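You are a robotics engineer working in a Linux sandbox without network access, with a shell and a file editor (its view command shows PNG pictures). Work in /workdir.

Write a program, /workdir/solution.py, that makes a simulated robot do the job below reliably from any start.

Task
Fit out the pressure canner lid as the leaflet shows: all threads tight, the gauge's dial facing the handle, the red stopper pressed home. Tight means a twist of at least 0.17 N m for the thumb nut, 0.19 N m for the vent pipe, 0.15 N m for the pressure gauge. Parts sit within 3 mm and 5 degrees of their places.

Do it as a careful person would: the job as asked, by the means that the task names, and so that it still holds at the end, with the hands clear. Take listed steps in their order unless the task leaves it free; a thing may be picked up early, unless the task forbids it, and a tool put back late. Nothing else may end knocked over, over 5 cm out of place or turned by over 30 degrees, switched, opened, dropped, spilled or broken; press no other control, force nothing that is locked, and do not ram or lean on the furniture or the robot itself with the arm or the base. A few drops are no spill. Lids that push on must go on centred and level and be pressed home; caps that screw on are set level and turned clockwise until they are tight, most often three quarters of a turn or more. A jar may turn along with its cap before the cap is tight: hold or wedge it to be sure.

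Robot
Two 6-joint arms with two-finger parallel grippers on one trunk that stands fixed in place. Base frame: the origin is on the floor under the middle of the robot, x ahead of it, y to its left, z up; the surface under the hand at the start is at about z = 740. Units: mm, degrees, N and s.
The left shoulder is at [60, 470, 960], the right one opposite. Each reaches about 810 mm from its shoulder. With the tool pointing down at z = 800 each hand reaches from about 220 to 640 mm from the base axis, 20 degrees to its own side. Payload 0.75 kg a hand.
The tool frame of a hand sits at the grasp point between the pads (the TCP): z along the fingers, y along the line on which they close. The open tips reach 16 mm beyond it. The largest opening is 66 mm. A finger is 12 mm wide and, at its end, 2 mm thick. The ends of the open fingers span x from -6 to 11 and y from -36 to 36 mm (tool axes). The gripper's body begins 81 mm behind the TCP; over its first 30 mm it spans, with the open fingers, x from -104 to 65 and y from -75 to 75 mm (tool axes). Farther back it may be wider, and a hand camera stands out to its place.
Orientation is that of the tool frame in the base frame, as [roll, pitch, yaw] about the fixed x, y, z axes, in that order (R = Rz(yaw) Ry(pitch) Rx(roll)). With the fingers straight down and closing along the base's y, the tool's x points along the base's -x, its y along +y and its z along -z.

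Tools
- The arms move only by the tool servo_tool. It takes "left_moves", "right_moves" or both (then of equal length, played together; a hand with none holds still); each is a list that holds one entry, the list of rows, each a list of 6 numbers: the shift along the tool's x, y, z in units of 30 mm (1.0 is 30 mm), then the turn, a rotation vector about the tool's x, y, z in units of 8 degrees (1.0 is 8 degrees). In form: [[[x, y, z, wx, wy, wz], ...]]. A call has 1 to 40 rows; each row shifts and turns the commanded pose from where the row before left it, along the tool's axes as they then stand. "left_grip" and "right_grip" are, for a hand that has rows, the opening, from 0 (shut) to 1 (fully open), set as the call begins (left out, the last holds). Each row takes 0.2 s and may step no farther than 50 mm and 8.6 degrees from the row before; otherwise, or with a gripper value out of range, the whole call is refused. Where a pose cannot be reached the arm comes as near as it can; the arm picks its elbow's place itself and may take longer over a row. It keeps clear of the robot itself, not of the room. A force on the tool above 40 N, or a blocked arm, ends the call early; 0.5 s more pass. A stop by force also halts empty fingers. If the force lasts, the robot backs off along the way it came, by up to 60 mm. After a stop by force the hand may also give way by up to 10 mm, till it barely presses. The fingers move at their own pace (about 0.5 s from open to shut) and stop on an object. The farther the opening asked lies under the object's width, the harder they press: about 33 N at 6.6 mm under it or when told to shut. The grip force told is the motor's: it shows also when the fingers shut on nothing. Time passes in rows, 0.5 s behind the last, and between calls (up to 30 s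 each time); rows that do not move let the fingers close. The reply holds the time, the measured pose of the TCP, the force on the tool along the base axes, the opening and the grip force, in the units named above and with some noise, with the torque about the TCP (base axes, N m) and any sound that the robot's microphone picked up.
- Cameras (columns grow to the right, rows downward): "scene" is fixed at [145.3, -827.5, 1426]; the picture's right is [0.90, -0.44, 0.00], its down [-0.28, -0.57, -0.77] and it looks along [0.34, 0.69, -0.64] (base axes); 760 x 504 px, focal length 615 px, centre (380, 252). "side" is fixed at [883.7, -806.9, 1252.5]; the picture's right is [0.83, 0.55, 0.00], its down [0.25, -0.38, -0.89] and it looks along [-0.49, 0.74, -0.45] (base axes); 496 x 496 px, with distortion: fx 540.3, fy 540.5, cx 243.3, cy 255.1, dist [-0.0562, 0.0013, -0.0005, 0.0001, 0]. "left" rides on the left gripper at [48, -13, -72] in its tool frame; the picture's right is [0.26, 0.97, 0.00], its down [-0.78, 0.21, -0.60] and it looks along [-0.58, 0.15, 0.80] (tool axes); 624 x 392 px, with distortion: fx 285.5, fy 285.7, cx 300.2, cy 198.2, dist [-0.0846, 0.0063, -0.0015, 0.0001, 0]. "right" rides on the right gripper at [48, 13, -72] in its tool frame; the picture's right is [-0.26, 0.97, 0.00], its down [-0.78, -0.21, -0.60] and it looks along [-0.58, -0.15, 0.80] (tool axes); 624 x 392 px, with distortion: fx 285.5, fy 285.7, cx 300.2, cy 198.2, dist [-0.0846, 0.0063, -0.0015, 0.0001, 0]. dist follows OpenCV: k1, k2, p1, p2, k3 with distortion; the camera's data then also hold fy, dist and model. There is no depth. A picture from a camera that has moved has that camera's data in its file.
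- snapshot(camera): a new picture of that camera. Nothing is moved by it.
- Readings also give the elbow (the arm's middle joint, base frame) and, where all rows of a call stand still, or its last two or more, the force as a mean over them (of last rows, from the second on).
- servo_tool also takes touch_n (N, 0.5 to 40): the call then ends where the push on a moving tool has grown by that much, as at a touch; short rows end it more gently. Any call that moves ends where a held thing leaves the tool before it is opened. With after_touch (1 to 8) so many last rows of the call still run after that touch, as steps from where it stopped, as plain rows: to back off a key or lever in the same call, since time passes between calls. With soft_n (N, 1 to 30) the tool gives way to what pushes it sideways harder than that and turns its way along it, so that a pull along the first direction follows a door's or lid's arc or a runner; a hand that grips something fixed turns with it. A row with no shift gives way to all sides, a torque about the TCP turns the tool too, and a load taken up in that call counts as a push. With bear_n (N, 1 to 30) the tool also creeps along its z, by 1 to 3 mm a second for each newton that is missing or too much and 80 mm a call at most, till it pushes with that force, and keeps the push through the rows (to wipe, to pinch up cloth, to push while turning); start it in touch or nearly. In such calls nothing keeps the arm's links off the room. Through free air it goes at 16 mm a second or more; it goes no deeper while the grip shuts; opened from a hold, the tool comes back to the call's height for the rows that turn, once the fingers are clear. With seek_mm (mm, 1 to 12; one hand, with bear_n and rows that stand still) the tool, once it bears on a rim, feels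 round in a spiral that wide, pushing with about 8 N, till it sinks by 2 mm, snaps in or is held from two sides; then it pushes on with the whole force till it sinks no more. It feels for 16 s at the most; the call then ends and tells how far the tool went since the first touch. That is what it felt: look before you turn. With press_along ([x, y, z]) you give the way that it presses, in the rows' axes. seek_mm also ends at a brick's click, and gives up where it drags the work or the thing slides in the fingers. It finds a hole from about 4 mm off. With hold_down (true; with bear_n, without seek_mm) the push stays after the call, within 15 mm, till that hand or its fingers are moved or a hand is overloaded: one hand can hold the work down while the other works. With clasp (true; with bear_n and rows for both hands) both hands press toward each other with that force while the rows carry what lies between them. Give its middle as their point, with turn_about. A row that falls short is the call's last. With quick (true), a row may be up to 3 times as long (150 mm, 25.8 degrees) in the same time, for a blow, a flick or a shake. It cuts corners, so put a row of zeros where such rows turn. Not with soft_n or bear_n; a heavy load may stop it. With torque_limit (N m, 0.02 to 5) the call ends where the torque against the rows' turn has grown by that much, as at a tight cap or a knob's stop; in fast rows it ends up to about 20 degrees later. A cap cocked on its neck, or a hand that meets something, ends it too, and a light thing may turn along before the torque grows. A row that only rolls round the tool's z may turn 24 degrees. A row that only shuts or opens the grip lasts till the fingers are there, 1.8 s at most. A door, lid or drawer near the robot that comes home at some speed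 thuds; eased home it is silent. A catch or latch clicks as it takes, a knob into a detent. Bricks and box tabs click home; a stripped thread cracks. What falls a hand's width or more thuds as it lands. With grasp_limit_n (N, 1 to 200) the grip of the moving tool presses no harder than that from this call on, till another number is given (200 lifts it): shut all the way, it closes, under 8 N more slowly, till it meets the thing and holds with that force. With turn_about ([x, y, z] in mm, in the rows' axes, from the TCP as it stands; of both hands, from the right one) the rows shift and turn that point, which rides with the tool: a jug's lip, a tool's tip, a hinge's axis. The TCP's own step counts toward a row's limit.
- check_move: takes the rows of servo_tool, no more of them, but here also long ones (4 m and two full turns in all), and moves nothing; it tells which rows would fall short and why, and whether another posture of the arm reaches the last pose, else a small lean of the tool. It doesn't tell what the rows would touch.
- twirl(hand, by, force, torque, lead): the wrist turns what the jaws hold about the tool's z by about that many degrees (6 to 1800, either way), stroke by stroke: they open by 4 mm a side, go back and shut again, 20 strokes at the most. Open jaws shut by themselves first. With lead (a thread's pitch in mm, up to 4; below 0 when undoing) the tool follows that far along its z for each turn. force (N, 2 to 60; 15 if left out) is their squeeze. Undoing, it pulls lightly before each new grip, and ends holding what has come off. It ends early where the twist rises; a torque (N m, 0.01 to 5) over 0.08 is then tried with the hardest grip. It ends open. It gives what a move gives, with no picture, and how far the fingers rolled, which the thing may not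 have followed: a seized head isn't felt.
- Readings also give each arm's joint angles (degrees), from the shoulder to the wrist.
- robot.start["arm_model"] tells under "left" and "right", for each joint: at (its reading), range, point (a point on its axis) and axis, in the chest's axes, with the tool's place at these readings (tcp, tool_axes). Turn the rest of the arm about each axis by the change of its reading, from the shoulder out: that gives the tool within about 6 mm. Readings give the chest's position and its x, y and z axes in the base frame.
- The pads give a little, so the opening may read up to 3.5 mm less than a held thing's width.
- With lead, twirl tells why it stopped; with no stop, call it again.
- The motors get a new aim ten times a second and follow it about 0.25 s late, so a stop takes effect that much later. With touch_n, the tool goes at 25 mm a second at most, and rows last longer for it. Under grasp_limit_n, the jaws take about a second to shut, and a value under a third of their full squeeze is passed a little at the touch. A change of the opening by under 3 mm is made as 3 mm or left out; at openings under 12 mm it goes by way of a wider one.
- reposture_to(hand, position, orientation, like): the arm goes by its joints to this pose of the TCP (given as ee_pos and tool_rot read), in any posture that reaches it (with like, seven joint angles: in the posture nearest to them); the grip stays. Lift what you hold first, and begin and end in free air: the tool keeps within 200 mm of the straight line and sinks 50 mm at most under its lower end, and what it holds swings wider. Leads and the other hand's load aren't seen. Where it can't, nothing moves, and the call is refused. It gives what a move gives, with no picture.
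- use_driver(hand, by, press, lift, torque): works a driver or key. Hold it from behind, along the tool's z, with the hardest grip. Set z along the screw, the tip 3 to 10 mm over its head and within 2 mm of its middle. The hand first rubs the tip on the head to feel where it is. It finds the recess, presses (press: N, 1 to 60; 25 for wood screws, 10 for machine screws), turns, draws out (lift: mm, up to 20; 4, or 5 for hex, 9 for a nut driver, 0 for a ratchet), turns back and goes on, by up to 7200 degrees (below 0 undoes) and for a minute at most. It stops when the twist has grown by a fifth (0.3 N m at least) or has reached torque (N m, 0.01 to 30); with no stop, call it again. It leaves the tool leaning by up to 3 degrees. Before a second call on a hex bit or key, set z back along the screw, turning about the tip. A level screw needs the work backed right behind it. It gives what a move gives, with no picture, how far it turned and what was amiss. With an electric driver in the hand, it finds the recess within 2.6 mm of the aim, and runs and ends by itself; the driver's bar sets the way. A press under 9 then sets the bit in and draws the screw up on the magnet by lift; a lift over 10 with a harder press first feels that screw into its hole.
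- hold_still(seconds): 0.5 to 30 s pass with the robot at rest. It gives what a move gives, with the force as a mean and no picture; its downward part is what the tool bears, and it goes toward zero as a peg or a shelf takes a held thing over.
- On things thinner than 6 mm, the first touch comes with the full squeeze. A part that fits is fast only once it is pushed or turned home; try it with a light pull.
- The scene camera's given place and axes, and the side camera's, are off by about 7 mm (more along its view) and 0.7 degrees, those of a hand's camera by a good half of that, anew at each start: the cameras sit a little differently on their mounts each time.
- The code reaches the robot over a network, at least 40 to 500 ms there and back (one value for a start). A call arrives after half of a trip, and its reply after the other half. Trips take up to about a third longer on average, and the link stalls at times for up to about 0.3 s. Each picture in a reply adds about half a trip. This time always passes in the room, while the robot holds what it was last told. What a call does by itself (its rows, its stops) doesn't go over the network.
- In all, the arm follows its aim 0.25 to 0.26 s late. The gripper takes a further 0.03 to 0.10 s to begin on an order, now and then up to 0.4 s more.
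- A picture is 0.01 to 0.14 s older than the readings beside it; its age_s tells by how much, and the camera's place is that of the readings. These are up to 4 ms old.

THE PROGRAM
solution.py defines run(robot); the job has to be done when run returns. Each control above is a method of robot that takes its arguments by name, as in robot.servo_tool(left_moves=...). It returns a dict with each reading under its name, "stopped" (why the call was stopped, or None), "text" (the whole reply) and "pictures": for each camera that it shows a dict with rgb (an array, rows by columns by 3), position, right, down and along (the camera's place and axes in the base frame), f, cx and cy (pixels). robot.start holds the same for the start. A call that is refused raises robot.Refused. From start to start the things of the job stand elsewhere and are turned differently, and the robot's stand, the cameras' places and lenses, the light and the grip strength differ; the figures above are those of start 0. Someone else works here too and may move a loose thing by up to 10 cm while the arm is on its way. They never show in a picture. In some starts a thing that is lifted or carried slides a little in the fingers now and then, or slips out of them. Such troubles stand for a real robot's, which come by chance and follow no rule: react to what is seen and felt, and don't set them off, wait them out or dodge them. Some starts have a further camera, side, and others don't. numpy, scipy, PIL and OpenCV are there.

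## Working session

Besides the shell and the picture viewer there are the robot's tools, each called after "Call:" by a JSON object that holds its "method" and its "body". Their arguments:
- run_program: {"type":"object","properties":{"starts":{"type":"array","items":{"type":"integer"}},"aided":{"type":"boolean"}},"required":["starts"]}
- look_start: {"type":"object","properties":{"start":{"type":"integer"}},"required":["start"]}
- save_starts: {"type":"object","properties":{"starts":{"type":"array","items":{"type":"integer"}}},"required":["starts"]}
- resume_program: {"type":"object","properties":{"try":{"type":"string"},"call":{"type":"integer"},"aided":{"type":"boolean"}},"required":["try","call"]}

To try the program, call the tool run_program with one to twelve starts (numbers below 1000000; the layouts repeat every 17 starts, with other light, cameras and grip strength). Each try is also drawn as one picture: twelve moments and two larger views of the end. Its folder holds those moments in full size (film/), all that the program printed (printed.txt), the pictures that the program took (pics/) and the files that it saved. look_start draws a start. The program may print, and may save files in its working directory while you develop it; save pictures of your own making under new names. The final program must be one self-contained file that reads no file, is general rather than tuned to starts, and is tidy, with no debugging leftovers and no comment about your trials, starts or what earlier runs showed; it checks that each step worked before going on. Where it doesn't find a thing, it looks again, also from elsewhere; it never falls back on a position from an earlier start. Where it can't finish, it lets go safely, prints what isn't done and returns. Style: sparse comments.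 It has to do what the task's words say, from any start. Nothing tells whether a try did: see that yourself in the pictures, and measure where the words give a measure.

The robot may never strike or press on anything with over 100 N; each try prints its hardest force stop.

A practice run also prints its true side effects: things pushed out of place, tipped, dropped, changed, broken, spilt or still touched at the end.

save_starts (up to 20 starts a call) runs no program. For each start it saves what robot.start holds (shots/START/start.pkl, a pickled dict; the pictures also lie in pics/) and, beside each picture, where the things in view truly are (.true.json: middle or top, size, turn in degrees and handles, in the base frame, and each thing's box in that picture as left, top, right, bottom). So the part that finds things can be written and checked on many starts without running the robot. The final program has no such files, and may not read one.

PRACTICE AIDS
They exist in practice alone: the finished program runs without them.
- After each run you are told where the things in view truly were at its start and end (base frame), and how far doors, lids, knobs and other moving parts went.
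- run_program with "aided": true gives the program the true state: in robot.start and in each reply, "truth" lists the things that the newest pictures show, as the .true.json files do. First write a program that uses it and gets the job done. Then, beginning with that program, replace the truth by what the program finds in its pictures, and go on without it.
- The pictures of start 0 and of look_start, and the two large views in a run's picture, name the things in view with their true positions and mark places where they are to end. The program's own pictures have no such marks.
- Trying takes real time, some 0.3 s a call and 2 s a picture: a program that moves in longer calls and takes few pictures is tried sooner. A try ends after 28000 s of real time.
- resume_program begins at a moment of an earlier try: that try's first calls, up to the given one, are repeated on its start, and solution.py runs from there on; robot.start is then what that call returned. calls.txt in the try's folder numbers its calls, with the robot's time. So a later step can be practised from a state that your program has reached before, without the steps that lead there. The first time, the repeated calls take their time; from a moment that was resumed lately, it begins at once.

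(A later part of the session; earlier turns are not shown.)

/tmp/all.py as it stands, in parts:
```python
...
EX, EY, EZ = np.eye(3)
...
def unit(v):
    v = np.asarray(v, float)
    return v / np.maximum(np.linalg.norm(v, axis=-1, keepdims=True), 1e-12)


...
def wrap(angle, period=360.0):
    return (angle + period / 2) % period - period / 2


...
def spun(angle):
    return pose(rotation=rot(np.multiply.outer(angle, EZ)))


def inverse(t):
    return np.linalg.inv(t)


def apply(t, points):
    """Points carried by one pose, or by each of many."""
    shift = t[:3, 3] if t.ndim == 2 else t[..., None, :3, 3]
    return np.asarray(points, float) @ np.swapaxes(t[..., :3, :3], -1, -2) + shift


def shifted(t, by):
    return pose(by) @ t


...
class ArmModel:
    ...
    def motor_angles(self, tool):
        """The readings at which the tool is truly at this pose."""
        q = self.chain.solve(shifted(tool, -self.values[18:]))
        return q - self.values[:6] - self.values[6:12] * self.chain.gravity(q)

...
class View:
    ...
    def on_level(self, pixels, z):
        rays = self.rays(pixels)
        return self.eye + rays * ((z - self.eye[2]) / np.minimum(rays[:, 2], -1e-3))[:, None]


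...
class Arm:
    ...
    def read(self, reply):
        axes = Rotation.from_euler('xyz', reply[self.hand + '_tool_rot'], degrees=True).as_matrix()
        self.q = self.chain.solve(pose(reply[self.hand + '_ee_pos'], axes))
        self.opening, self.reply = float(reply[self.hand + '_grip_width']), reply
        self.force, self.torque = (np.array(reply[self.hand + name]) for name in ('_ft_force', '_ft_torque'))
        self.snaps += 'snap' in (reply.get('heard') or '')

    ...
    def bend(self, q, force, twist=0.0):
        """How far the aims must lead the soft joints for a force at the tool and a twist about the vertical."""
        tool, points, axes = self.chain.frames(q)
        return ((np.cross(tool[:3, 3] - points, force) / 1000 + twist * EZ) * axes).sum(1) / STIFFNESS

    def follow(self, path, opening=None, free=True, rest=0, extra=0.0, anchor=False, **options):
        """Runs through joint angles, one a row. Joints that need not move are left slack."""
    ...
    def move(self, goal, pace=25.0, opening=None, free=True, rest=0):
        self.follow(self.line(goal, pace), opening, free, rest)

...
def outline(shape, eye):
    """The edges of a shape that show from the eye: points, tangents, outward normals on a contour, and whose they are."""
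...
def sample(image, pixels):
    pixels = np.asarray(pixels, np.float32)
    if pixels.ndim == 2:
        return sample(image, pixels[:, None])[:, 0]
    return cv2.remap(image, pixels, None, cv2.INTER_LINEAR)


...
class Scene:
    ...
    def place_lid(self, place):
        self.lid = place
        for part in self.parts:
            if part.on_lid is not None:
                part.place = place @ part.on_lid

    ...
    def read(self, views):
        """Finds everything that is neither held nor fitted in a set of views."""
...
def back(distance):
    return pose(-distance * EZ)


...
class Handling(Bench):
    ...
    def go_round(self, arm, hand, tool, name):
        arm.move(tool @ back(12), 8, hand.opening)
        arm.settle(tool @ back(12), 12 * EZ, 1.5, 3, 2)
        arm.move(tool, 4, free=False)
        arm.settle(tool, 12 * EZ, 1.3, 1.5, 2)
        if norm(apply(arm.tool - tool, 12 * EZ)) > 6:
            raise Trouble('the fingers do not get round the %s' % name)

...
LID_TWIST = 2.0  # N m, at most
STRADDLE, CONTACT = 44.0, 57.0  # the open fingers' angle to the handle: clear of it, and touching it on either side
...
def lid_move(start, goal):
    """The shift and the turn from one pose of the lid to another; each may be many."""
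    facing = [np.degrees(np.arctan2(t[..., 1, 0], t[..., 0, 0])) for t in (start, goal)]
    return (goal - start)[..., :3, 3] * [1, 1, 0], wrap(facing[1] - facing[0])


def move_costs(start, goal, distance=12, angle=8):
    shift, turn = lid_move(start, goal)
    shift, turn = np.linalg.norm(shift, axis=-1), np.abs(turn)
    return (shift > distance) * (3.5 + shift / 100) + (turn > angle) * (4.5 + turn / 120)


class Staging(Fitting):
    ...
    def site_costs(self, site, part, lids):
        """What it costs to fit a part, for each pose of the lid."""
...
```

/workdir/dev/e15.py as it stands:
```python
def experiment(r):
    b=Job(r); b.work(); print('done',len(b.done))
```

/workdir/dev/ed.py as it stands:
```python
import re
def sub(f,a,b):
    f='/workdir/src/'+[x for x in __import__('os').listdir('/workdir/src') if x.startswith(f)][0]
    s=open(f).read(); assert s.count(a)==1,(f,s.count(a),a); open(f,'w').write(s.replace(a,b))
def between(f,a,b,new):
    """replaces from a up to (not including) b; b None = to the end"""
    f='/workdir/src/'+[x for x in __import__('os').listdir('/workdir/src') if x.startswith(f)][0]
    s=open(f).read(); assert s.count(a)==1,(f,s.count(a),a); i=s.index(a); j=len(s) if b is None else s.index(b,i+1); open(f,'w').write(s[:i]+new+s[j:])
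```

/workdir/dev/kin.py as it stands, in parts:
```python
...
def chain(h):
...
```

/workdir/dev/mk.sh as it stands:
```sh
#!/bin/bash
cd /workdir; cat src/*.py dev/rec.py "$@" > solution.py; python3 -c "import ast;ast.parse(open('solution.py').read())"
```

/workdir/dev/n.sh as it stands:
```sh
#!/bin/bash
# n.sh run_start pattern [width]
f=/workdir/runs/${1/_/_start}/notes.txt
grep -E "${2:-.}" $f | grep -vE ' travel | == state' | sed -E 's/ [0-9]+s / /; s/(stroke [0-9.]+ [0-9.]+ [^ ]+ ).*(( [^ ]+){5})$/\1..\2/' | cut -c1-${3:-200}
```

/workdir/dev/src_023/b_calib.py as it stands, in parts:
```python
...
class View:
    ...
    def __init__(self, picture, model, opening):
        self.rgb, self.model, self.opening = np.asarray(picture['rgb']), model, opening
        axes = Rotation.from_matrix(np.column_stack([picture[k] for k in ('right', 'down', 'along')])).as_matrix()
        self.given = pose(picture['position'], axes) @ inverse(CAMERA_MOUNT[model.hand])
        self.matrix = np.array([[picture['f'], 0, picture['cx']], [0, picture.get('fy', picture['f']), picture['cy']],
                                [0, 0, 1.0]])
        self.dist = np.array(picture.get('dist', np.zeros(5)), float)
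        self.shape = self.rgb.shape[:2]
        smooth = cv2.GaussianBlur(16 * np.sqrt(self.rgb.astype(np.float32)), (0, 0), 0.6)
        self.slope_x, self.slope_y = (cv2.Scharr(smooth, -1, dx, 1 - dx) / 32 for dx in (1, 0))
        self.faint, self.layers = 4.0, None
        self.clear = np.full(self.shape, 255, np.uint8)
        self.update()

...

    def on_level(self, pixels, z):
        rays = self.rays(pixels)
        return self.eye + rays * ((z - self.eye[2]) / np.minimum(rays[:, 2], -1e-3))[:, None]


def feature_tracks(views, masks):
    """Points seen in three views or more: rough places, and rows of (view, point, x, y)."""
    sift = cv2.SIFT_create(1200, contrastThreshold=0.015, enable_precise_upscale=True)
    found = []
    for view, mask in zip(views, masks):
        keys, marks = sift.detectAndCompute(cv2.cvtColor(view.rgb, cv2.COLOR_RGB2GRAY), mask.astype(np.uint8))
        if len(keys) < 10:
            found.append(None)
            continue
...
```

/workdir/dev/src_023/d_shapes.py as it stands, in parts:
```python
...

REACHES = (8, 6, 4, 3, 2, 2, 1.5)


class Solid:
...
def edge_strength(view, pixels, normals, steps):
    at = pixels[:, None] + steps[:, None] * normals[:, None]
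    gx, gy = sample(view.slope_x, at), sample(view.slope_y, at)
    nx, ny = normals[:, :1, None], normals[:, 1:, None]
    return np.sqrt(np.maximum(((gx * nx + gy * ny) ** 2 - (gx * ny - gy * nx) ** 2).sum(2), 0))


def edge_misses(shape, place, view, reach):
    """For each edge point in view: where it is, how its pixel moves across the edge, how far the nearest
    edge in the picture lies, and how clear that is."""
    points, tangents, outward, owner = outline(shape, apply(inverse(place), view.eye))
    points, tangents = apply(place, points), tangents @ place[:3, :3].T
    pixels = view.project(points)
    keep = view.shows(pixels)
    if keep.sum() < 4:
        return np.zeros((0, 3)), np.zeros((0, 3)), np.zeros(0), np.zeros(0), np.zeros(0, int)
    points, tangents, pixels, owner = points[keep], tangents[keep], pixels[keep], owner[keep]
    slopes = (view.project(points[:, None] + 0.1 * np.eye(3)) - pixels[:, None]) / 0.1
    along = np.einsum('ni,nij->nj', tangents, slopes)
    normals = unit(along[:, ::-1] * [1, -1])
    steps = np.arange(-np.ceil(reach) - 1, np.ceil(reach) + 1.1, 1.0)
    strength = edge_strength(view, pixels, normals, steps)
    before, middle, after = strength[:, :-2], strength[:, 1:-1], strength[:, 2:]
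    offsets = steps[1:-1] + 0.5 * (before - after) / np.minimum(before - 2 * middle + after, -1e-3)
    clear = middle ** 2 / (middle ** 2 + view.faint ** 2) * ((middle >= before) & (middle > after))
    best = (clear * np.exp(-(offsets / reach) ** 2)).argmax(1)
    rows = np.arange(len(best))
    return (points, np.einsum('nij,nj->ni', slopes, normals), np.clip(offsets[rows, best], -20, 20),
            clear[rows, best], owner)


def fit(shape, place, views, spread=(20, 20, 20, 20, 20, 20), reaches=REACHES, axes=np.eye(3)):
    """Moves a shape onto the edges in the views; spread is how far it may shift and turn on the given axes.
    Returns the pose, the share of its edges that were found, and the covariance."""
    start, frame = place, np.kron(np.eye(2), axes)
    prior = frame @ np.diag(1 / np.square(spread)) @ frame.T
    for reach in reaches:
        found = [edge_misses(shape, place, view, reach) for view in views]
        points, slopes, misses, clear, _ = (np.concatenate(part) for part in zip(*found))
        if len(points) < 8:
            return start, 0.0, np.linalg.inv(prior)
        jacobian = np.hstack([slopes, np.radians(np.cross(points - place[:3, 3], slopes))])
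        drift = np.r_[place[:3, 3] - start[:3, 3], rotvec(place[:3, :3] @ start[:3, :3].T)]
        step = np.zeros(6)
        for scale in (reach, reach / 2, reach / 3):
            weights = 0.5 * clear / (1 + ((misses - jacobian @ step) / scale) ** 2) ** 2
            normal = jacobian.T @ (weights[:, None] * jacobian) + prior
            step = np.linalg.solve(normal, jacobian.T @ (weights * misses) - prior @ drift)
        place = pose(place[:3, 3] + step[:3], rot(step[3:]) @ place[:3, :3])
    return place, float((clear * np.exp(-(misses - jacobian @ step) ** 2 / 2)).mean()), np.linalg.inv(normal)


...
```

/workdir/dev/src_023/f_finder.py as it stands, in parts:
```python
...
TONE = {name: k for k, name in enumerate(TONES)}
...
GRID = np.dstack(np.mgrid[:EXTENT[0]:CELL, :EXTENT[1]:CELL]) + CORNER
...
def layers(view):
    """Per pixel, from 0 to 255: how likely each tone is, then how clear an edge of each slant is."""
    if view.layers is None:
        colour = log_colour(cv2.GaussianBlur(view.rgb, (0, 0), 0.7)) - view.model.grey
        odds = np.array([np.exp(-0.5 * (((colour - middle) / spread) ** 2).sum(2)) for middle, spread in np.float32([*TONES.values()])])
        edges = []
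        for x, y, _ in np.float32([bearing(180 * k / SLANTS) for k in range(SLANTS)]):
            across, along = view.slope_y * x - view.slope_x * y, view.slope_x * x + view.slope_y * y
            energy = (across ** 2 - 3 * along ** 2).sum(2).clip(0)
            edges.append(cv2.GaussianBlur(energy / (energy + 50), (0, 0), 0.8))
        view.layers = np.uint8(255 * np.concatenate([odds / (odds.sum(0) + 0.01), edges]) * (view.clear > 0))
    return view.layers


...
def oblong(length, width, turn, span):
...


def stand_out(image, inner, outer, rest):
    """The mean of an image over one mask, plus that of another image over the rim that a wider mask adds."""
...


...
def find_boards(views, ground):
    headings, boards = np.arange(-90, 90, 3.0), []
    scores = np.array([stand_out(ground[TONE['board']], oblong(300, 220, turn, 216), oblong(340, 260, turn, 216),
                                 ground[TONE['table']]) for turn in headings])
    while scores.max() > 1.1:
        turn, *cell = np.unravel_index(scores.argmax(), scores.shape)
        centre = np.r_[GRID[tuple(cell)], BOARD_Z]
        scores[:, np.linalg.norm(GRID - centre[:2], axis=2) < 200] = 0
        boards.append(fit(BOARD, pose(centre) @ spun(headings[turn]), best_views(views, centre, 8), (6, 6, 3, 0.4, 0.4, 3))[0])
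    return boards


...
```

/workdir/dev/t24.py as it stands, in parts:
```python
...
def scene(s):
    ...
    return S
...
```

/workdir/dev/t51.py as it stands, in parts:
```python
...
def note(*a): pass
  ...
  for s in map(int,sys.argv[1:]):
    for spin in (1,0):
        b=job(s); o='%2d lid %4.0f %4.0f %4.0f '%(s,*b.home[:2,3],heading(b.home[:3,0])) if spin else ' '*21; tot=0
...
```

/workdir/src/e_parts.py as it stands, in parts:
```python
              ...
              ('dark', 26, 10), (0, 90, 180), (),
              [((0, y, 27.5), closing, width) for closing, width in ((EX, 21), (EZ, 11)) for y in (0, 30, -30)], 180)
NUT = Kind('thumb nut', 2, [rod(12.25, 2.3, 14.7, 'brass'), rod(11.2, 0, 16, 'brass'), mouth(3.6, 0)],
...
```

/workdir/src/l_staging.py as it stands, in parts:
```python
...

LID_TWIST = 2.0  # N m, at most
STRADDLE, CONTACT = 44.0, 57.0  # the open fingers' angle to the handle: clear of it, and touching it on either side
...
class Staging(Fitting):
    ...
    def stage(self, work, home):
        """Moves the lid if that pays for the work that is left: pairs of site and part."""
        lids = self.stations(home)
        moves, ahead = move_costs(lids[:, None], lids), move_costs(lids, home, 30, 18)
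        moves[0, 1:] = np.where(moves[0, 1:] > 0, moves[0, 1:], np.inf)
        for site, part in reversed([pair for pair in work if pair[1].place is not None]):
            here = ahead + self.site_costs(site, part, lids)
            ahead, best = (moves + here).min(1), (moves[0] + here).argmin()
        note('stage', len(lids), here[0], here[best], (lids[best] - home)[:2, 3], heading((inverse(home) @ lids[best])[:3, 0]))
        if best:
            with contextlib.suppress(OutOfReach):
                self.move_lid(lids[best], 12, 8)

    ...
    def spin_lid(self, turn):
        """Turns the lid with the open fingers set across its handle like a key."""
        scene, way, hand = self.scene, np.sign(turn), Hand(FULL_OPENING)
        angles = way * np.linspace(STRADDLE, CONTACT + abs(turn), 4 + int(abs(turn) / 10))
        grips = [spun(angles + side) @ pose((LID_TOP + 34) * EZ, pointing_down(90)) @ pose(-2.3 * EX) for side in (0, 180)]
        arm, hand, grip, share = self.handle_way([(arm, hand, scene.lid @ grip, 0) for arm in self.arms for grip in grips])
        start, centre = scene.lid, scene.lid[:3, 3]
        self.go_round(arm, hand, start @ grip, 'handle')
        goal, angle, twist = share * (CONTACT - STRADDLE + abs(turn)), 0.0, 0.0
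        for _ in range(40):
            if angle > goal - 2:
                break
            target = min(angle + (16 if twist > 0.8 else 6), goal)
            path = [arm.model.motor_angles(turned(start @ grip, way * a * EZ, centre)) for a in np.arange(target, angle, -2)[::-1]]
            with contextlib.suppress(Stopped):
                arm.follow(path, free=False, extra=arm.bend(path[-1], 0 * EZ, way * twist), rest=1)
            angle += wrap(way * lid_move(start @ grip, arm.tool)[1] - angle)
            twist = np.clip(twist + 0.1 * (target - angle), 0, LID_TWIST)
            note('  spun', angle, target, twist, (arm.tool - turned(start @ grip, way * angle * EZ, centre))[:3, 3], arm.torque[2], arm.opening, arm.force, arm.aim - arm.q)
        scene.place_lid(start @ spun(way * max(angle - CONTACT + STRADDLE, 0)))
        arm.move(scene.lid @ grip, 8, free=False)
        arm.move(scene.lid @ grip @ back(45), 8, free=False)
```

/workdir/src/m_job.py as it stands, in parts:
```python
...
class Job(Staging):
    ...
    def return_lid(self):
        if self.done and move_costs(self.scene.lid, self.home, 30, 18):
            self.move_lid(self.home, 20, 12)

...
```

```bash
cd /workdir && for s in 5 8 12; do echo == $s; dev/n.sh 025_$s 'GOT|TROUBLE|!!|hand over|pick|put|draw|locate|shut|hold|insert' 150; grep -E 'spun|load' runs/025_start$s/notes.txt | sed -E 's/.*(spun|load [0-9] [0-9]) ([-0-9.]+) ([-0-9.]+) ([-0-9.]+) \[[^]]*\] ([-0-9.]+) .*/\5/' | tr '\n' ' '; echo; done
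```

```text
== 5
#86 locate handle 1.22 1.24 [0.1 -0.1 -0.2] 0.04 0.18 0.01
#86 draw near 15.84 [-18.9 6.5 0.0] 42.45
#101 locate handle 1.04 1.03 [1.0 2.7 -0.1] 0.18 1.77 0.02
#101 pick handle left 12.21 (0, -30, 27.5) lean 31.84 32.10
#107 shut [-0.6 0.3 -0.3] 21.30 21
#108 hold handle fresh 1.28 [21.8 0.5 35.2] [-0.4 0.5 -0.3] [-0.1 -1.5 -0.2] 21.30
#110 hold handle  1.36 [21.8 0.5 35.1] [0.1 -0.0 -0.1] [-0.0 -0.0 -0.1] 21.30
#114 hold handle  1.34 [21.9 0.5 35.1] [0.0 -0.0 -0.0] [-0.1 0.0 -0.1] 21.30
#121 insert handle 0 [0.2 -0.5 3.6] [0.9 -0.4 2.9] [1.0 -0.5 -3.1] [-0.1 -0.7 -8.5] [0.0 -0.8 -7.5] [3.9 -9.6 -3.8]
#127 hold handle  1.29 [22.0 0.7 35.0] [0.1 0.1 -0.1] [-0.5 0.0 -0.1] 21.30
#152 shut [0.4 -0.2 -1.3] 20.90 21
#179 !! stopped in row 9 (right hand): the arm was blocked (hand on something outside); the commanded pose is now the measured one 
#184 !! stopped in row 5 (right hand): the arm was blocked (hand on something outside); the commanded pose is now the measured one 
#185 !! stopped in row 8 (right hand): the arm was blocked (hand on something outside); the commanded pose is now the measured one 
#186 !! stopped in row 6 (right hand): the arm was blocked (hand on something outside); the commanded pose is now the measured one 
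#187 !! stopped in row 5 (right hand): the arm was blocked (hand on something outside); the commanded pose is now the measured one 
#188 !! stopped in row 5 (right hand): the arm was blocked (hand on something outside); the commanded pose is now the measured one 
#189 !! stopped in row 6 (right hand): the arm was blocked (hand on something outside); the commanded pose is now the measured one 
#190 !! stopped in row 5 (right hand): the arm was blocked (hand on something outside); the commanded pose is now the measured one 
#191 !! stopped in row 5 (right hand): the arm was blocked (hand on something outside); the commanded pose is now the measured one 
#192 !! stopped in row 5 (right hand): the arm was blocked (hand on something outside); the commanded pose is now the measured one 
#193 !! stopped in row 6 (right hand): the arm was blocked (hand on something outside); the commanded pose is now the measured one 
#194 !! stopped in row 5 (right hand): the arm was blocked (hand on something outside); the commanded pose is now the measured one 
#195 !! stopped in row 4 (right hand): the arm was blocked (hand on something outside); the commanded pose is now the measured one 
#210 shut [0.2 -0.0 -0.7] 20.90 21
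#220 GOT [-2.6 -0.2 -0.0] 3.40
#232 !! stopped in row 4 (right hand): the arm was blocked (hand on something outside); the commanded pose is now the measured one 
#233 !! stopped in row 5 (right hand): the arm was blocked (hand on something outside); the commanded pose is now the measured one 
#234 !! stopped in row 5 (right hand): the arm was blocked (hand on something outside); the commanded pose is now the measured one 
#235 !! stopped in row 5 (right hand): the arm was blocked (hand on something outside); the commanded pose is now the measured one 
#236 !! stopped in row 5 (right hand): the arm was blocked (hand on something outside); the commanded pose is now the measured one 
#237 !! stopped in row 5 (right hand): the arm was blocked (hand on something outside); the commanded pose is now the measured one 
#238 !! stopped in row 5 (right hand): the arm was blocked (hand on something outside); the commanded pose is now the measured one 
#239 !! stopped in row 5 (right hand): the arm was blocked (hand on something outside); the commanded pose is now the measured one 
#240 !! stopped in row 5 (right hand): the arm was blocked (hand on something outside); the commanded pose is now the measured one 
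#241 !! stopped in row 5 (right hand): the arm was blocked (hand on something outside); the commanded pose is now the measured one 
#242 !! stopped in row 5 (right hand): the arm was blocked (hand on something outside); the commanded pose is now the measured one 
#243 !! stopped in row 5 (right hand): the arm was blocked (hand on something outside); the commanded pose is now the measured one 
#244 !! stopped in row 5 (right hand): the arm was blocked (hand on something outside); the commanded pose is now the measured one 
#245 !! stopped in row 5 (right hand): the arm was blocked (hand on something outside); the commanded pose is now the measured one 
#265 !! stopped in row 5 (right hand): the arm was blocked (hand on something outside); the commanded pose is now the measured one 
#310 shut [1.1 -0.4 -1.3] 20.90 21
#327 GOT [4.7 -2.2 -0.0] -6.10
0.03 -0.12 -0.68 -1.32 0.06 -1.26 -1.35 -1.34 -1.40 0.01 0.01 0.01 -0.03 -0.05 0.00 0.01 -0.06 -0.01 0.03 -0.03 -0.03 0.44 0.40 1.17 1.82 0.05 -0.06 -0.09 -0.08 -0.05 -0.08 -0.13 -0.13 0.08 -0.04 -0.04 -0.02 -0.06 -0.02 0.30 0.31 0.93 1.77 1.77 -0.06 1.10 1.24 0.74 1.32 1.30 1.28 -0.08 -0.06 0.47 1.35 1.32 1.62 
== 8
#86 locate handle 1.25 1.24 [-0.2 -0.2 0.5] 0.04 0.41 0.07
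#86 draw near 15.08 [-75.7 25.8 0.0] 39.65
#102 locate handle 1.25 1.24 [1.4 1.3 -0.0] 0.41 0.36 0.09
#102 pick handle left 2.70 (0, 30, 27.5) lean 29.65 30.00
#108 shut [-0.1 -0.3 0.2] 21.10 21
#109 hold handle fresh 1.16 [-19.2 -0.1 34.3] [0.1 0.0 0.0] [0.1 -0.2 0.2] 21.10
#111 hold handle  1.11 [-19.1 -0.1 34.2] [0.1 -0.0 -0.1] [0.0 0.0 0.1] 21.10
#115 hold handle  0.88 [-16.4 -0.3 38.9] [2.8 -0.0 4.8] [0.2 -0.2 0.3] 21.10
#124 insert handle 0 [2.2 2.1 1.4] [0.8 0.9 -0.3] [-0.2 0.3 -1.3] [-0.4 -0.3 -5.6] [0.1 -0.2 -11.6] [-12.7 8.3 0.5]
#130 hold handle  0.84 [-16.6 -0.4 38.8] [0.0 0.0 -0.0] [0.2 -0.5 -0.1] 21.10
#155 shut [-1.1 -0.8 1.3] 21.10 21
#187 !! stopped in row 9 (right hand): the arm was blocked (hand on something outside); the commanded pose is now the measured one 
#191 !! stopped in row 9 (right hand): the arm was blocked (hand on something outside); the commanded pose is now the measured one 
#192 !! stopped in row 8 (right hand): the arm was blocked (hand on something outside); the commanded pose is now the measured one 
#194 !! stopped in row 6 (right hand): the arm was blocked (hand on something outside); the commanded pose is now the measured one 
#203 GOT [0.9 -5.8 0.0] -1.15
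#218 !! stopped in row 4 (right hand): the arm was blocked (hand on something outside); the commanded pose is now the measured one 
#224 !! stopped in row 4 (right hand): the arm was blocked (hand on something outside); the commanded pose is now the measured one 
#226 !! stopped in row 4 (right hand): the arm was blocked (hand on something outside); the commanded pose is now the measured one 
#306 shut [-0.9 0.7 -0.6] 21.10 21
#326 GOT [2.3 -1.8 -0.0] -1.39
-0.02 -0.07 -0.90 -1.27 0.01 -1.29 -1.36 -1.38 0.05 -0.02 -1.39 -0.01 -1.25 0.05 0.22 0.97 1.50 0.06 1.23 1.23 1.33 1.32 1.44 -0.05 1.25 -0.04 0.17 0.40 1.13 1.31 1.05 0.89 1.13 1.31 1.23 1.49 1.09 1.40 0.01 0.01 0.61 1.29 1.58 1.49 
== 12
#86 locate handle 1.27 1.26 [0.0 -0.3 -0.1] 0.03 0.37 0.04
#92 shut [0.0 0.9 -0.3] 21.00 21
#102 locate handle 0.31 0.71 [0.9 0.1 -2.4] 0.37 0.36 90.44
#120 locate handle 1.11 1.13 [0.1 0.0 0.1] 89.99 90.11 90.14
#120 pick handle left 8.35 (0, 0, 27.5) lean 14.41 90.00
#126 shut [0.2 0.1 0.6] 12.90 11
#127 hold handle fresh 1.01 [1.3 10.3 10.1] [-0.0 -0.1 0.0] [0.6 0.1 -0.4] 12.90
#129 hold handle  1.10 [1.1 10.1 9.3] [-0.2 -0.2 -0.6] [-0.9 0.4 -0.3] 12.90
#129 hand over handle left [406.8 1.9 843.8] (0, 30, 27.5) 15.00 94.18
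#132 hold handle  1.06 [1.0 9.9 9.0] [-0.2 -0.2 -0.5] [1.2 0.2 -0.5] 12.90
#146 shut [0.1 1.1 0.1] 21.00 21
#149 hold handle fresh 1.18 [-24.7 0.2 28.4] [0.2 0.1 0.1] [0.0 0.1 -0.1] 21.00
#155 hold handle  1.14 [-24.7 0.0 28.4] [-0.0 -0.1 0.1] [0.2 -0.0 0.1] 21.00
#160 insert handle 0 [-0.3 0.4 4.7] [-0.9 -0.6 1.1] [0.9 0.4 -1.0] [1.0 0.4 -1.2] [-0.4 -0.9 -10.9] [-3.9 -5.5 1.9]
#166 hold handle  0.95 [-24.6 0.1 28.8] [0.1 0.1 0.3] [-0.5 0.2 0.3] 21.00
#189 shut [0.2 1.1 -0.2] 21.00 21
#218 !! stopped in row 6 (right hand): the arm was blocked (hand on something outside); the commanded pose is now the measured one 
#222 !! stopped in row 7 (right hand): the arm was blocked (hand on something outside); the commanded pose is now the measured one 
#223 !! stopped in row 7 (right hand): the arm was blocked (hand on something outside); the commanded pose is now the measured one 
#231 GOT [0.0 -2.7 0.0] 3.06
#242 !! stopped in row 4 (right hand): the arm was blocked (hand on something outside); the commanded pose is now the measured one 
#243 !! stopped in row 5 (right hand): the arm was blocked (hand on something outside); the commanded pose is now the measured one 
#244 !! stopped in row 5 (right hand): the arm was blocked (hand on something outside); the commanded pose is now the measured one 
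#245 !! stopped in row 5 (right hand): the arm was blocked (hand on something outside); the commanded pose is now the measured one 
#246 !! stopped in row 5 (right hand): the arm was blocked (hand on something outside); the commanded pose is now the measured one 
#247 !! stopped in row 5 (right hand): the arm was blocked (hand on something outside); the commanded pose is now the measured one 
#248 !! stopped in row 5 (right hand): the arm was blocked (hand on something outside); the commanded pose is now the measured one 
#249 !! stopped in row 5 (right hand): the arm was blocked (hand on something outside); the commanded pose is now the measured one 
#250 !! stopped in row 5 (right hand): the arm was blocked (hand on something outside); the commanded pose is now the measured one 
#251 !! stopped in row 5 (right hand): the arm was blocked (hand on something outside); the commanded pose is now the measured one 
#252 !! stopped in row 5 (right hand): the arm was blocked (hand on something outside); the commanded pose is now the measured one 
#253 !! stopped in row 5 (right hand): the arm was blocked (hand on something outside); the commanded pose is now the measured one 
#254 !! stopped in row 5 (right hand): the arm was blocked (hand on something outside); the commanded pose is now the measured one 
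#275 !! stopped in row 5 (left hand): the arm was blocked (hand on something outside); the commanded pose is now the measured one 
#282 !! stopped in row 6 (left hand): the arm was blocked (hand on something outside); the commanded pose is now the measured one 
#327 shut [-0.1 2.1 -1.0] 21.00 21
#342 GOT [0.8 -2.0 -0.0] -1.11
-0.02 -0.06 -0.69 -1.20 -1.35 -1.70 -1.45 0.03 -1.13 -1.68 -1.26 0.02 -0.02 0.16 1.00 0.92 1.71 0.05 -0.04 -0.04 -0.06 -0.02 0.00 -0.05 0.04 0.00 0.05 0.03 -0.02 0.05 0.41 0.67 1.05 1.64 -0.08 1.08 1.25 0.75 0.86 1.28 1.09 0.02 0.04 0.02 0.70 1.28 1.47 1.30 
```

```bash
cd /workdir && cat > /tmp/p.py <<'E'
exec(open('/workdir/dev/ed.py').read())
sub('e_',"(EZ, 11)","(EZ, 13)")
sub('l_',"LID_TWIST = 2.0  # N m, at most","LID_TWIST = 1.3  # N m; the wrist's aim leads by this, and by a step")
sub('l_','''like a key."""''','''like a key. A heavy lid is rocked along."""''')
between('l_',"        start, centre = scene.lid, scene.lid[:3, 3]",None,'''        start, outward = scene.lid, unit((scene.lid[:3, 3] - arm.chain.shoulder) * [1, 1, 0])
        self.go_round(arm, hand, start @ grip, 'handle')
        angle, rock, slack = 0.0, 0.0, CONTACT - STRADDLE
        for k in range(120):
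            q = arm.model.motor_angles(shifted(start @ spun(way * (angle + 3)) @ grip, rock * (-1) ** k * outward))
            arm.follow([q], free=False, extra=arm.bend(q, 0 * EZ, way * min(0.4 * k, LID_TWIST)), rest=1)
            gain = wrap(way * lid_move(start @ grip, arm.tool)[1] - angle)
            angle, rock = angle + gain, np.clip(rock + 3 - gain, 0, 14)
            scene.place_lid(start @ spun(way * max(angle - slack, 0)))
            note('  spun', angle, gain, rock, (arm.tool - start @ spun(way * angle) @ grip)[:3, 3], arm.torque[2], arm.aim - arm.q)
            if angle > share * (slack + abs(turn)) - 1.5:
                break
        arm.move(scene.lid @ grip, 8, free=False)
        arm.move(scene.lid @ grip @ back(45), 8, free=False)
''')
sub('l_',"""        for site, part in reversed([pair for pair in work if pair[1].place is not None]):
            here = ahead + self.site_costs(site, part, lids)
""","""        for site, part in reversed([pair for pair in work if pair[1].place is not None]):
            here, moves = ahead + self.site_costs(site, part, lids), 0.97 * moves  # a lighter lid moves more easily
""")
sub('l_',"moves, ahead = move_costs(lids[:, None], lids), move_costs(lids, home, 30, 18)","moves, ahead = 1.2 * move_costs(lids[:, None], lids), 1.2 * move_costs(lids, home, 30, 18)")
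E
python3 /tmp/p.py; dev/mk.sh dev/e15.py && python3 dev/lint.py | head -3; sed -i 's/for spin in (1,0)/for spin in (1,)/' dev/t51.py; (python3 dev/t51.py 0 2 4 6 8 10 12 14 16 > /tmp/a.txt 2>&1 & python3 dev/t51.py 1 3 5 7 9 11 13 15 > /tmp/b.txt 2>&1; wait); cat /tmp/a.txt /tmp/b.txt
```

```text
unused globals ['run']
unused methods ['on_level']
unread attrs {'lastreply', 'wide'}
 0 lid  506 -107    3  h10 <-30,-20,0> n5 <-90,-20,0> n8 <-90,20,0> w1 w5 p8 g16 s2 <-30,0,0> r0 r0 r0 = 54
 2 lid  451   -9    0  h1 <-30,0,0> n2 <-30,0,150> n4 w0 w3 p8 g7 <-30,0,0> s0 r0 r1 r1 = 27
 4 lid  448   46    3  h0 <-90,0,0> n0 n3 w0 w0 p9 g7 <-30,0,0> s0 r1 r1 r1 = 23
 6 lid  490   -3    4  h9 <-90,40,120> n5 n2 w0 w1 p8 g8 <-90,40,0> s0 <-30,0,0> r0 r0 r1 = 35
 8 lid  522  -12    1  h5 <-120,0,0> n4 <-120,0,150> n0 w0 w2 p8 g7 <-120,0,0> s0 r0 r0 r1 = 28
10 lid  489   -3  175  h9 <-90,20,-60> n0 n2 w0 w1 p8 g7 s2 <-30,0,-60> r0 r0 r1 = 30
12 lid  453   -4   -1  h1 <-90,40,0> n0 n8 w0 w0 p9 g8 s0 <-30,0,0> r1 r0 r1 = 29
14 lid  490   -1    1  h2 <-60,20,0> n3 <-60,20,-90> n0 w0 <-60,20,60> w0 p8 g8 <-60,20,0> s0 <-30,0,0> r0 r1 r1 = 24
16 lid  515   -3   -5  h5 <-90,20,0> n0 <-90,20,150> n1 w0 w2 p9 g7 <-90,20,0> s0 r1 r1 <-30,0,0> r1 = 28
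 1 lid  404  -89   -2  h2 <-30,0,0> n7 n3 w0 <-30,0,120> w0 p8 g8 <-30,0,0> s1 r0 r0 r1 = 29
 3 lid  525   -2    4  h2 <-90,20,0> n1 <-90,20,-90> n0 w0 <-90,20,60> w0 p8 g7 s2 r0 <-30,0,60> r1 r1 = 22
 5 lid  456  -49  -82  h16 <-90,40,0> n0 <-90,40,120> n0 w0 w0 p8 g9 s1 <-30,0,120> r1 r0 r0 = 35
 7 lid  406   19    0  h0 <-90,0,0> n1 n3 w0 w0 p8 g7 <-30,0,0> s7 r0 r0 r1 = 29
 9 lid  469  -55    0  h3 <-90,0,0> n6 n6 w0 w2 p8 g15 s1 <-30,0,0> r0 r0 r1 = 41
11 lid  523  -97    0  h10 <-120,20,0> n5 n7 w0 w3 p8 g16 s2 <-30,0,0> r0 r0 r0 = 53
13 lid  398   61    1  h0 <-90,-20,0> n0 n1 w0 w0 p8 g7 s0 r0 r0 <-30,0,0> r1 = 19
15 lid  450   83   -3  h0 <-30,0,90> n0 n1 w0 w0 p9 g7 s1 r0 r1 r1 = 22
```

```bash
cd /workdir && python3 - <<'E'
exec(open('/workdir/dev/ed.py').read())
sub('l_',"move_costs(lids, home, 30, 18)","move_costs(lids, home, 33, 18)")
sub('m_',"move_costs(self.scene.lid, self.home, 30, 18)","move_costs(self.scene.lid, self.home, 42, 22)")
E
dev/mk.sh dev/e15.py; rm -rf dev/src_026; cp -r src dev/src_026
```

```text
(no output)
```

Call:
{"method": "run_program", "body": {"starts": [2,4,6,8,9,10,12,13,14,15,16,3], "aided": true}}

```text
start 2: the simulator could not run this start; take another

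start 4: the simulator could not run this start; take another

start 6: the simulator could not run this start; take another

start 8: the simulator could not run this start; take another

start 9: the simulator could not run this start; take another

start 10: the simulator could not run this start; take another

start 12: the simulator could not run this start; take another

start 13: the program did not end by itself; ended at 104 s after 80 calls; force stops 0; side effects: none; picture: runs/026_start13/film.png
truly, at the start (base frame, mm): canner lid middle [397.0, 59.0, 780.0], turned -89.0 degrees; bridge handle middle [551.0, 330.0, 763.0], turned -23.0 degrees; sealing washer middle [358.0, 373.0, 759.0], turned -93.0 degrees; sealing washer middle [355.0, 313.0, 759.0], turned -93.0 degrees; pressure regulator middle [386.0, -328.0, 773.0], turned 63.0 degrees; weight ring middle [359.0, -237.0, 755.0], turned -177.0 degrees; weight ring middle [279.0, -258.0, 755.0], turned 7.0 degrees; thumb nut middle [289.0, 249.0, 758.0], turned -139.0 degrees; thumb nut middle [376.0, 254.0, 758.0], turned -77.0 degrees; vent pipe middle [354.0, 444.0, 759.0], turned 24.0 degrees; pressure gauge middle [453.0, -258.0, 761.0], turned -130.0 degrees; safety stopper middle [473.0, 434.0, 759.0], turned 127.0 degrees; canner parts board middle [381.0, -224.0, 749.0], turned -85.0 degrees; canner parts board middle [386.0, 342.0, 751.0], turned -93.0 degrees; canner lid leaflet middle [681.0, 36.0, 873.0], turned -86.0 degrees
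truly, at the end (base frame, mm): canner lid middle [397.0, 59.0, 780.0], turned -89.0 degrees; bridge handle middle [551.0, 330.0, 763.0], turned -23.0 degrees; sealing washer middle [358.0, 373.0, 759.0], turned -93.0 degrees; sealing washer middle [355.0, 313.0, 759.0], turned -93.0 degrees; pressure regulator middle [386.0, -328.0, 773.0], turned 63.0 degrees; weight ring middle [359.0, -237.0, 755.0], turned -177.0 degrees; weight ring middle [279.0, -258.0, 755.0], turned 7.0 degrees; thumb nut middle [289.0, 249.0, 758.0], turned -139.0 degrees; thumb nut middle [376.0, 254.0, 758.0], turned -77.0 degrees; vent pipe middle [354.0, 444.0, 759.0], turned 24.0 degrees; pressure gauge middle [453.0, -258.0, 761.0], turned -130.0 degrees; safety stopper middle [473.0, 434.0, 759.0], turned 127.0 degrees; canner parts board middle [386.0, 342.0, 751.0], turned -93.0 degrees; canner parts board middle [381.0, -224.0, 749.0], turned -85.0 degrees; blue t-shirt middle [585.0, -516.0, 768.0], its own corners (two of the hem, then the upper outer ends) [[522.0, -498.0, 742.0], [551.0, -585.0, 742.0], [581.0, -612.0, 741.0], [541.0, -433.0, 741.0]], the middle of its top edge [685.0, -537.0, 742.0], 20% lying open

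start 14: the simulator could not run this start; take another

start 15: the simulator could not run this start; take another

start 16: the simulator could not run this start; take another

start 3: the simulator could not run this start; take another
```

```bash
cd /workdir; ls -la runs/026* | head -40; cat runs/026_start13/printed.txt; free -m; cat /sys/fs/cgroup/memory.events /sys/fs/cgroup/memory.max /sys/fs/cgroup/memory.peak 2>/dev/null; dmesg 2>/dev/null | tail -5; df -h /workdir /tmp | cat; du -sh runs; ps aux --sort=-rss | head -5
```

```text
runs/026_start10:
total 140
drwxr-xr-x  4 agent agent   4096 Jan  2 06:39 .
drwxr-xr-x 74 agent agent   4096 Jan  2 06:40 ..
drwxr-xr-x  2 agent agent   4096 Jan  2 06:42 .link
drwxr-xr-x  2 agent agent   4096 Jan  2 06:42 pics
-rw-r--r--  1 agent agent      0 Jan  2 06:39 printed.txt
-rw-r--r--  1 agent agent 124780 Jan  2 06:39 solution.py

runs/026_start12:
total 140
drwxr-xr-x  4 agent agent   4096 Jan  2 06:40 .
drwxr-xr-x 74 agent agent   4096 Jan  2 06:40 ..
drwxr-xr-x  2 agent agent   4096 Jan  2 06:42 .link
drwxr-xr-x  2 agent agent   4096 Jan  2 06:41 pics
-rw-r--r--  1 agent agent      0 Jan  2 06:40 printed.txt
-rw-r--r--  1 agent agent 124780 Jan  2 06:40 solution.py

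runs/026_start13:
total 1700
drwxr-xr-x  4 agent agent    4096 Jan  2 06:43 .
drwxr-xr-x 74 agent agent    4096 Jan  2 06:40 ..
-rw-r--r--  1 agent agent    1677 Jan  1  1970 calls.txt
drwxr-xr-x  2 agent agent    4096 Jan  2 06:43 film
-rw-r--r--  1 agent agent 1593078 Jan  1  1970 film.png
drwxr-xr-x  2 agent agent    4096 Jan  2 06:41 pics
-rw-r--r--  1 agent agent       0 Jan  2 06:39 printed.txt
-rw-r--r--  1 agent agent  124780 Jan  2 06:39 solution.py

runs/026_start14:
total 140
drwxr-xr-x  4 agent agent   4096 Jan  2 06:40 .
drwxr-xr-x 74 agent agent   4096 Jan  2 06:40 ..
drwxr-xr-x  2 agent agent   4096 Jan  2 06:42 .link
drwxr-xr-x  2 agent agent   4096 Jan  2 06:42 pics
-rw-r--r--  1 agent agent      0 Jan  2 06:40 printed.txt
-rw-r--r--  1 agent agent 124780 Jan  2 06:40 solution.py

runs/026_start15:
total 140
               total        used        free      shared  buff/cache   available
Mem:            3984         338        3659          13         215        3646
Swap:              0           0           0
Filesystem      Size  Used Avail Use% Mounted on
/dev/vda        252G  4.4G   77G   6% /
/dev/vda        252G  4.4G   77G   6% /
2.8G	runs
USER       PID %CPU %MEM    VSZ   RSS TTY      STAT START   TIME COMMAND
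root         1  0.3  0.3  67596 14764 ?        S<Ll Jan01   3:00 /process_api --firecracker-init --addr 0.0.0.0:2024 --max-ws-buffer-size 32768 --block-local-connections --log-vsock-port 5002 --control-vsock-port 5001 --listen-vsock-port 2024 --tcp-readiness-only --auth-required
agent    12724  0.0  0.1   7112  4240 ?        R    06:52   0:00 ps aux --sort=-rss
agent      449  0.0  0.0   6200  3440 ?        Ss   Jan01   0:00 bash /dev/fd/3
```

```bash
cd /workdir && python3 - <<'E'
exec(open('/workdir/dev/ed.py').read())
sub('b_',"""        smooth = cv2.GaussianBlur(16 * np.sqrt(self.rgb.astype(np.float32)), (0, 0), 0.6)
        self.slope_x, self.slope_y = (cv2.Scharr(smooth, -1, dx, 1 - dx) / 32 for dx in (1, 0))
        self.faint, self.layers = 4.0, None
        self.clear = np.full(self.shape, 255, np.uint8)
""","""        self.clear, self.layers = np.full(self.shape, 255, np.uint8), None
""")
between('b_',"    def on_level(","def feature_tracks",'''
@functools.lru_cache(8)
def gradients(view):
    smooth = cv2.GaussianBlur(16 * np.sqrt(view.rgb.astype(np.float32)), (0, 0), 0.6)
    return [cv2.Scharr(smooth, -1, dx, 1 - dx) / 32 for dx in (1, 0)]


''')
sub('d_',"gx, gy = sample(view.slope_x, at), sample(view.slope_y, at)","gx, gy = (sample(gradient, at) for gradient in gradients(view))")
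sub('d_',"view.faint ** 2","FAINT_EDGE ** 2")
sub('d_',"REACHES = (8, 6, 4, 3, 2, 2, 1.5)\n","REACHES = (8, 6, 4, 3, 2, 2, 1.5)\nFAINT_EDGE = 4.0\n")
sub('d_',"points, tangents, outward, owner = outline(shape, apply(inverse(place), view.eye))\n    points, tangents = apply","points, tangents, _, _ = outline(shape, apply(inverse(place), view.eye))\n    points, tangents = apply")
sub('d_',"np.zeros(0), np.zeros(0), np.zeros(0, int)","np.zeros(0), np.zeros(0)")
sub('d_',"points, tangents, pixels, owner = points[keep], tangents[keep], pixels[keep], owner[keep]","points, tangents, pixels = points[keep], tangents[keep], pixels[keep]")
sub('d_',"""    return (points, np.einsum('nij,nj->ni', slopes, normals), np.clip(offsets[rows, best], -20, 20),
            clear[rows, best], owner)""","""    return points, np.einsum('nij,nj->ni', slopes, normals), np.clip(offsets[rows, best], -20, 20), clear[rows, best]""")
sub('d_',"points, slopes, misses, clear, _ = (","points, slopes, misses, clear = (")
sub('f_',"        edges = []\n","        edges, (gx, gy) = [], gradients(view)\n")
sub('f_',"view.slope_y * x - view.slope_x * y, view.slope_x * x + view.slope_y * y","gy * x - gx * y, gx * x + gy * y")
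sub('f_',"""    scores = np.array([stand_out(ground[TONE['board']], oblong(300, 220, turn, 216), oblong(340, 260, turn, 216),
                                 ground[TONE['table']]) for turn in headings])
""","""    scores = np.zeros((len(headings), *GRID.shape[:2]), np.float16)
    for score, turn in zip(scores, headings):
        score[:] = stand_out(ground[TONE['board']], oblong(300, 220, turn, 216), oblong(340, 260, turn, 216), ground[TONE['table']])
""")
E
sed -i 's/np.float16)\n    for score/np.float32)\n    for score/' src/f_finder.py; sed -i 's/\*GRID.shape\[:2\]), np.float16)/*GRID.shape[:2]), np.float32)/' src/f_finder.py; grep -n "edge_misses\|faint\|slope_" src/*.py; python3 dev/t53.py
```

```text
src/d_shapes.py:106:def edge_misses(shape, place, view, reach):
src/d_shapes.py:135:        found = [edge_misses(shape, place, view, reach) for view in views]
import       peak   88 now   86  cpu 0.8
views        peak  122 now  122  cpu 1.1
calibrate    peak  199 now  155  cpu 18.2
read         peak  412 now  377  cpu 49.5
[array([562.6, 344.6, 770.4]), array([ 347.5, -232.3,  762.7]), array([ 499.3, -291.4,  757.1]), array([ 310.7, -299.9,  756.6])]
del          peak  412 now  377  cpu 49.5
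stage        peak  412 now  377  cpu 128.5
stage        peak  412 now  377  cpu 130.0
```

```bash
cd /workdir && sed -e 's/^b.scene.read(V); mem/import tracemalloc; tracemalloc.start(); b.scene.read(V); print([x>>20 for x in tracemalloc.get_traced_memory()]); [print(s) for s in tracemalloc.take_snapshot().statistics("lineno")[:4]]; mem/' -e '/^w=b.work_left/,$d' dev/t53.py > /tmp/t.py; python3 /tmp/t.py
```

```text
import       peak   88 now   86  cpu 0.8
views        peak  122 now  122  cpu 1.1
calibrate    peak  199 now  155  cpu 18.1
[136, 227]
/tmp/all.py:874: size=84.0 MiB, count=54, average=1593 KiB
/tmp/all.py:287: size=44.8 MiB, count=45, average=1019 KiB
/tmp/all.py:1097: size=8100 KiB, count=4, average=2025 KiB
/tmp/all.py:1175: size=113 KiB, count=2, average=56.3 KiB
read         peak  405 now  367  cpu 81.5
[array([562.6, 344.6, 770.4]), array([ 347.5, -232.3,  762.7]), array([ 499.3, -291.4,  757.1]), array([ 310.7, -299.9,  756.6])]
del          peak  405 now  310  cpu 81.5
```

```bash
cd /workdir && dev/mk.sh dev/e15.py; python3 dev/lint.py | head -3; rm -rf dev/src_026; cp -r src dev/src_027; rm -rf runs/00[2-4]_* runs/019* runs/020*
```

```text
unused globals ['run']
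unused methods []
unread attrs {'lastreply', 'wide'}
```

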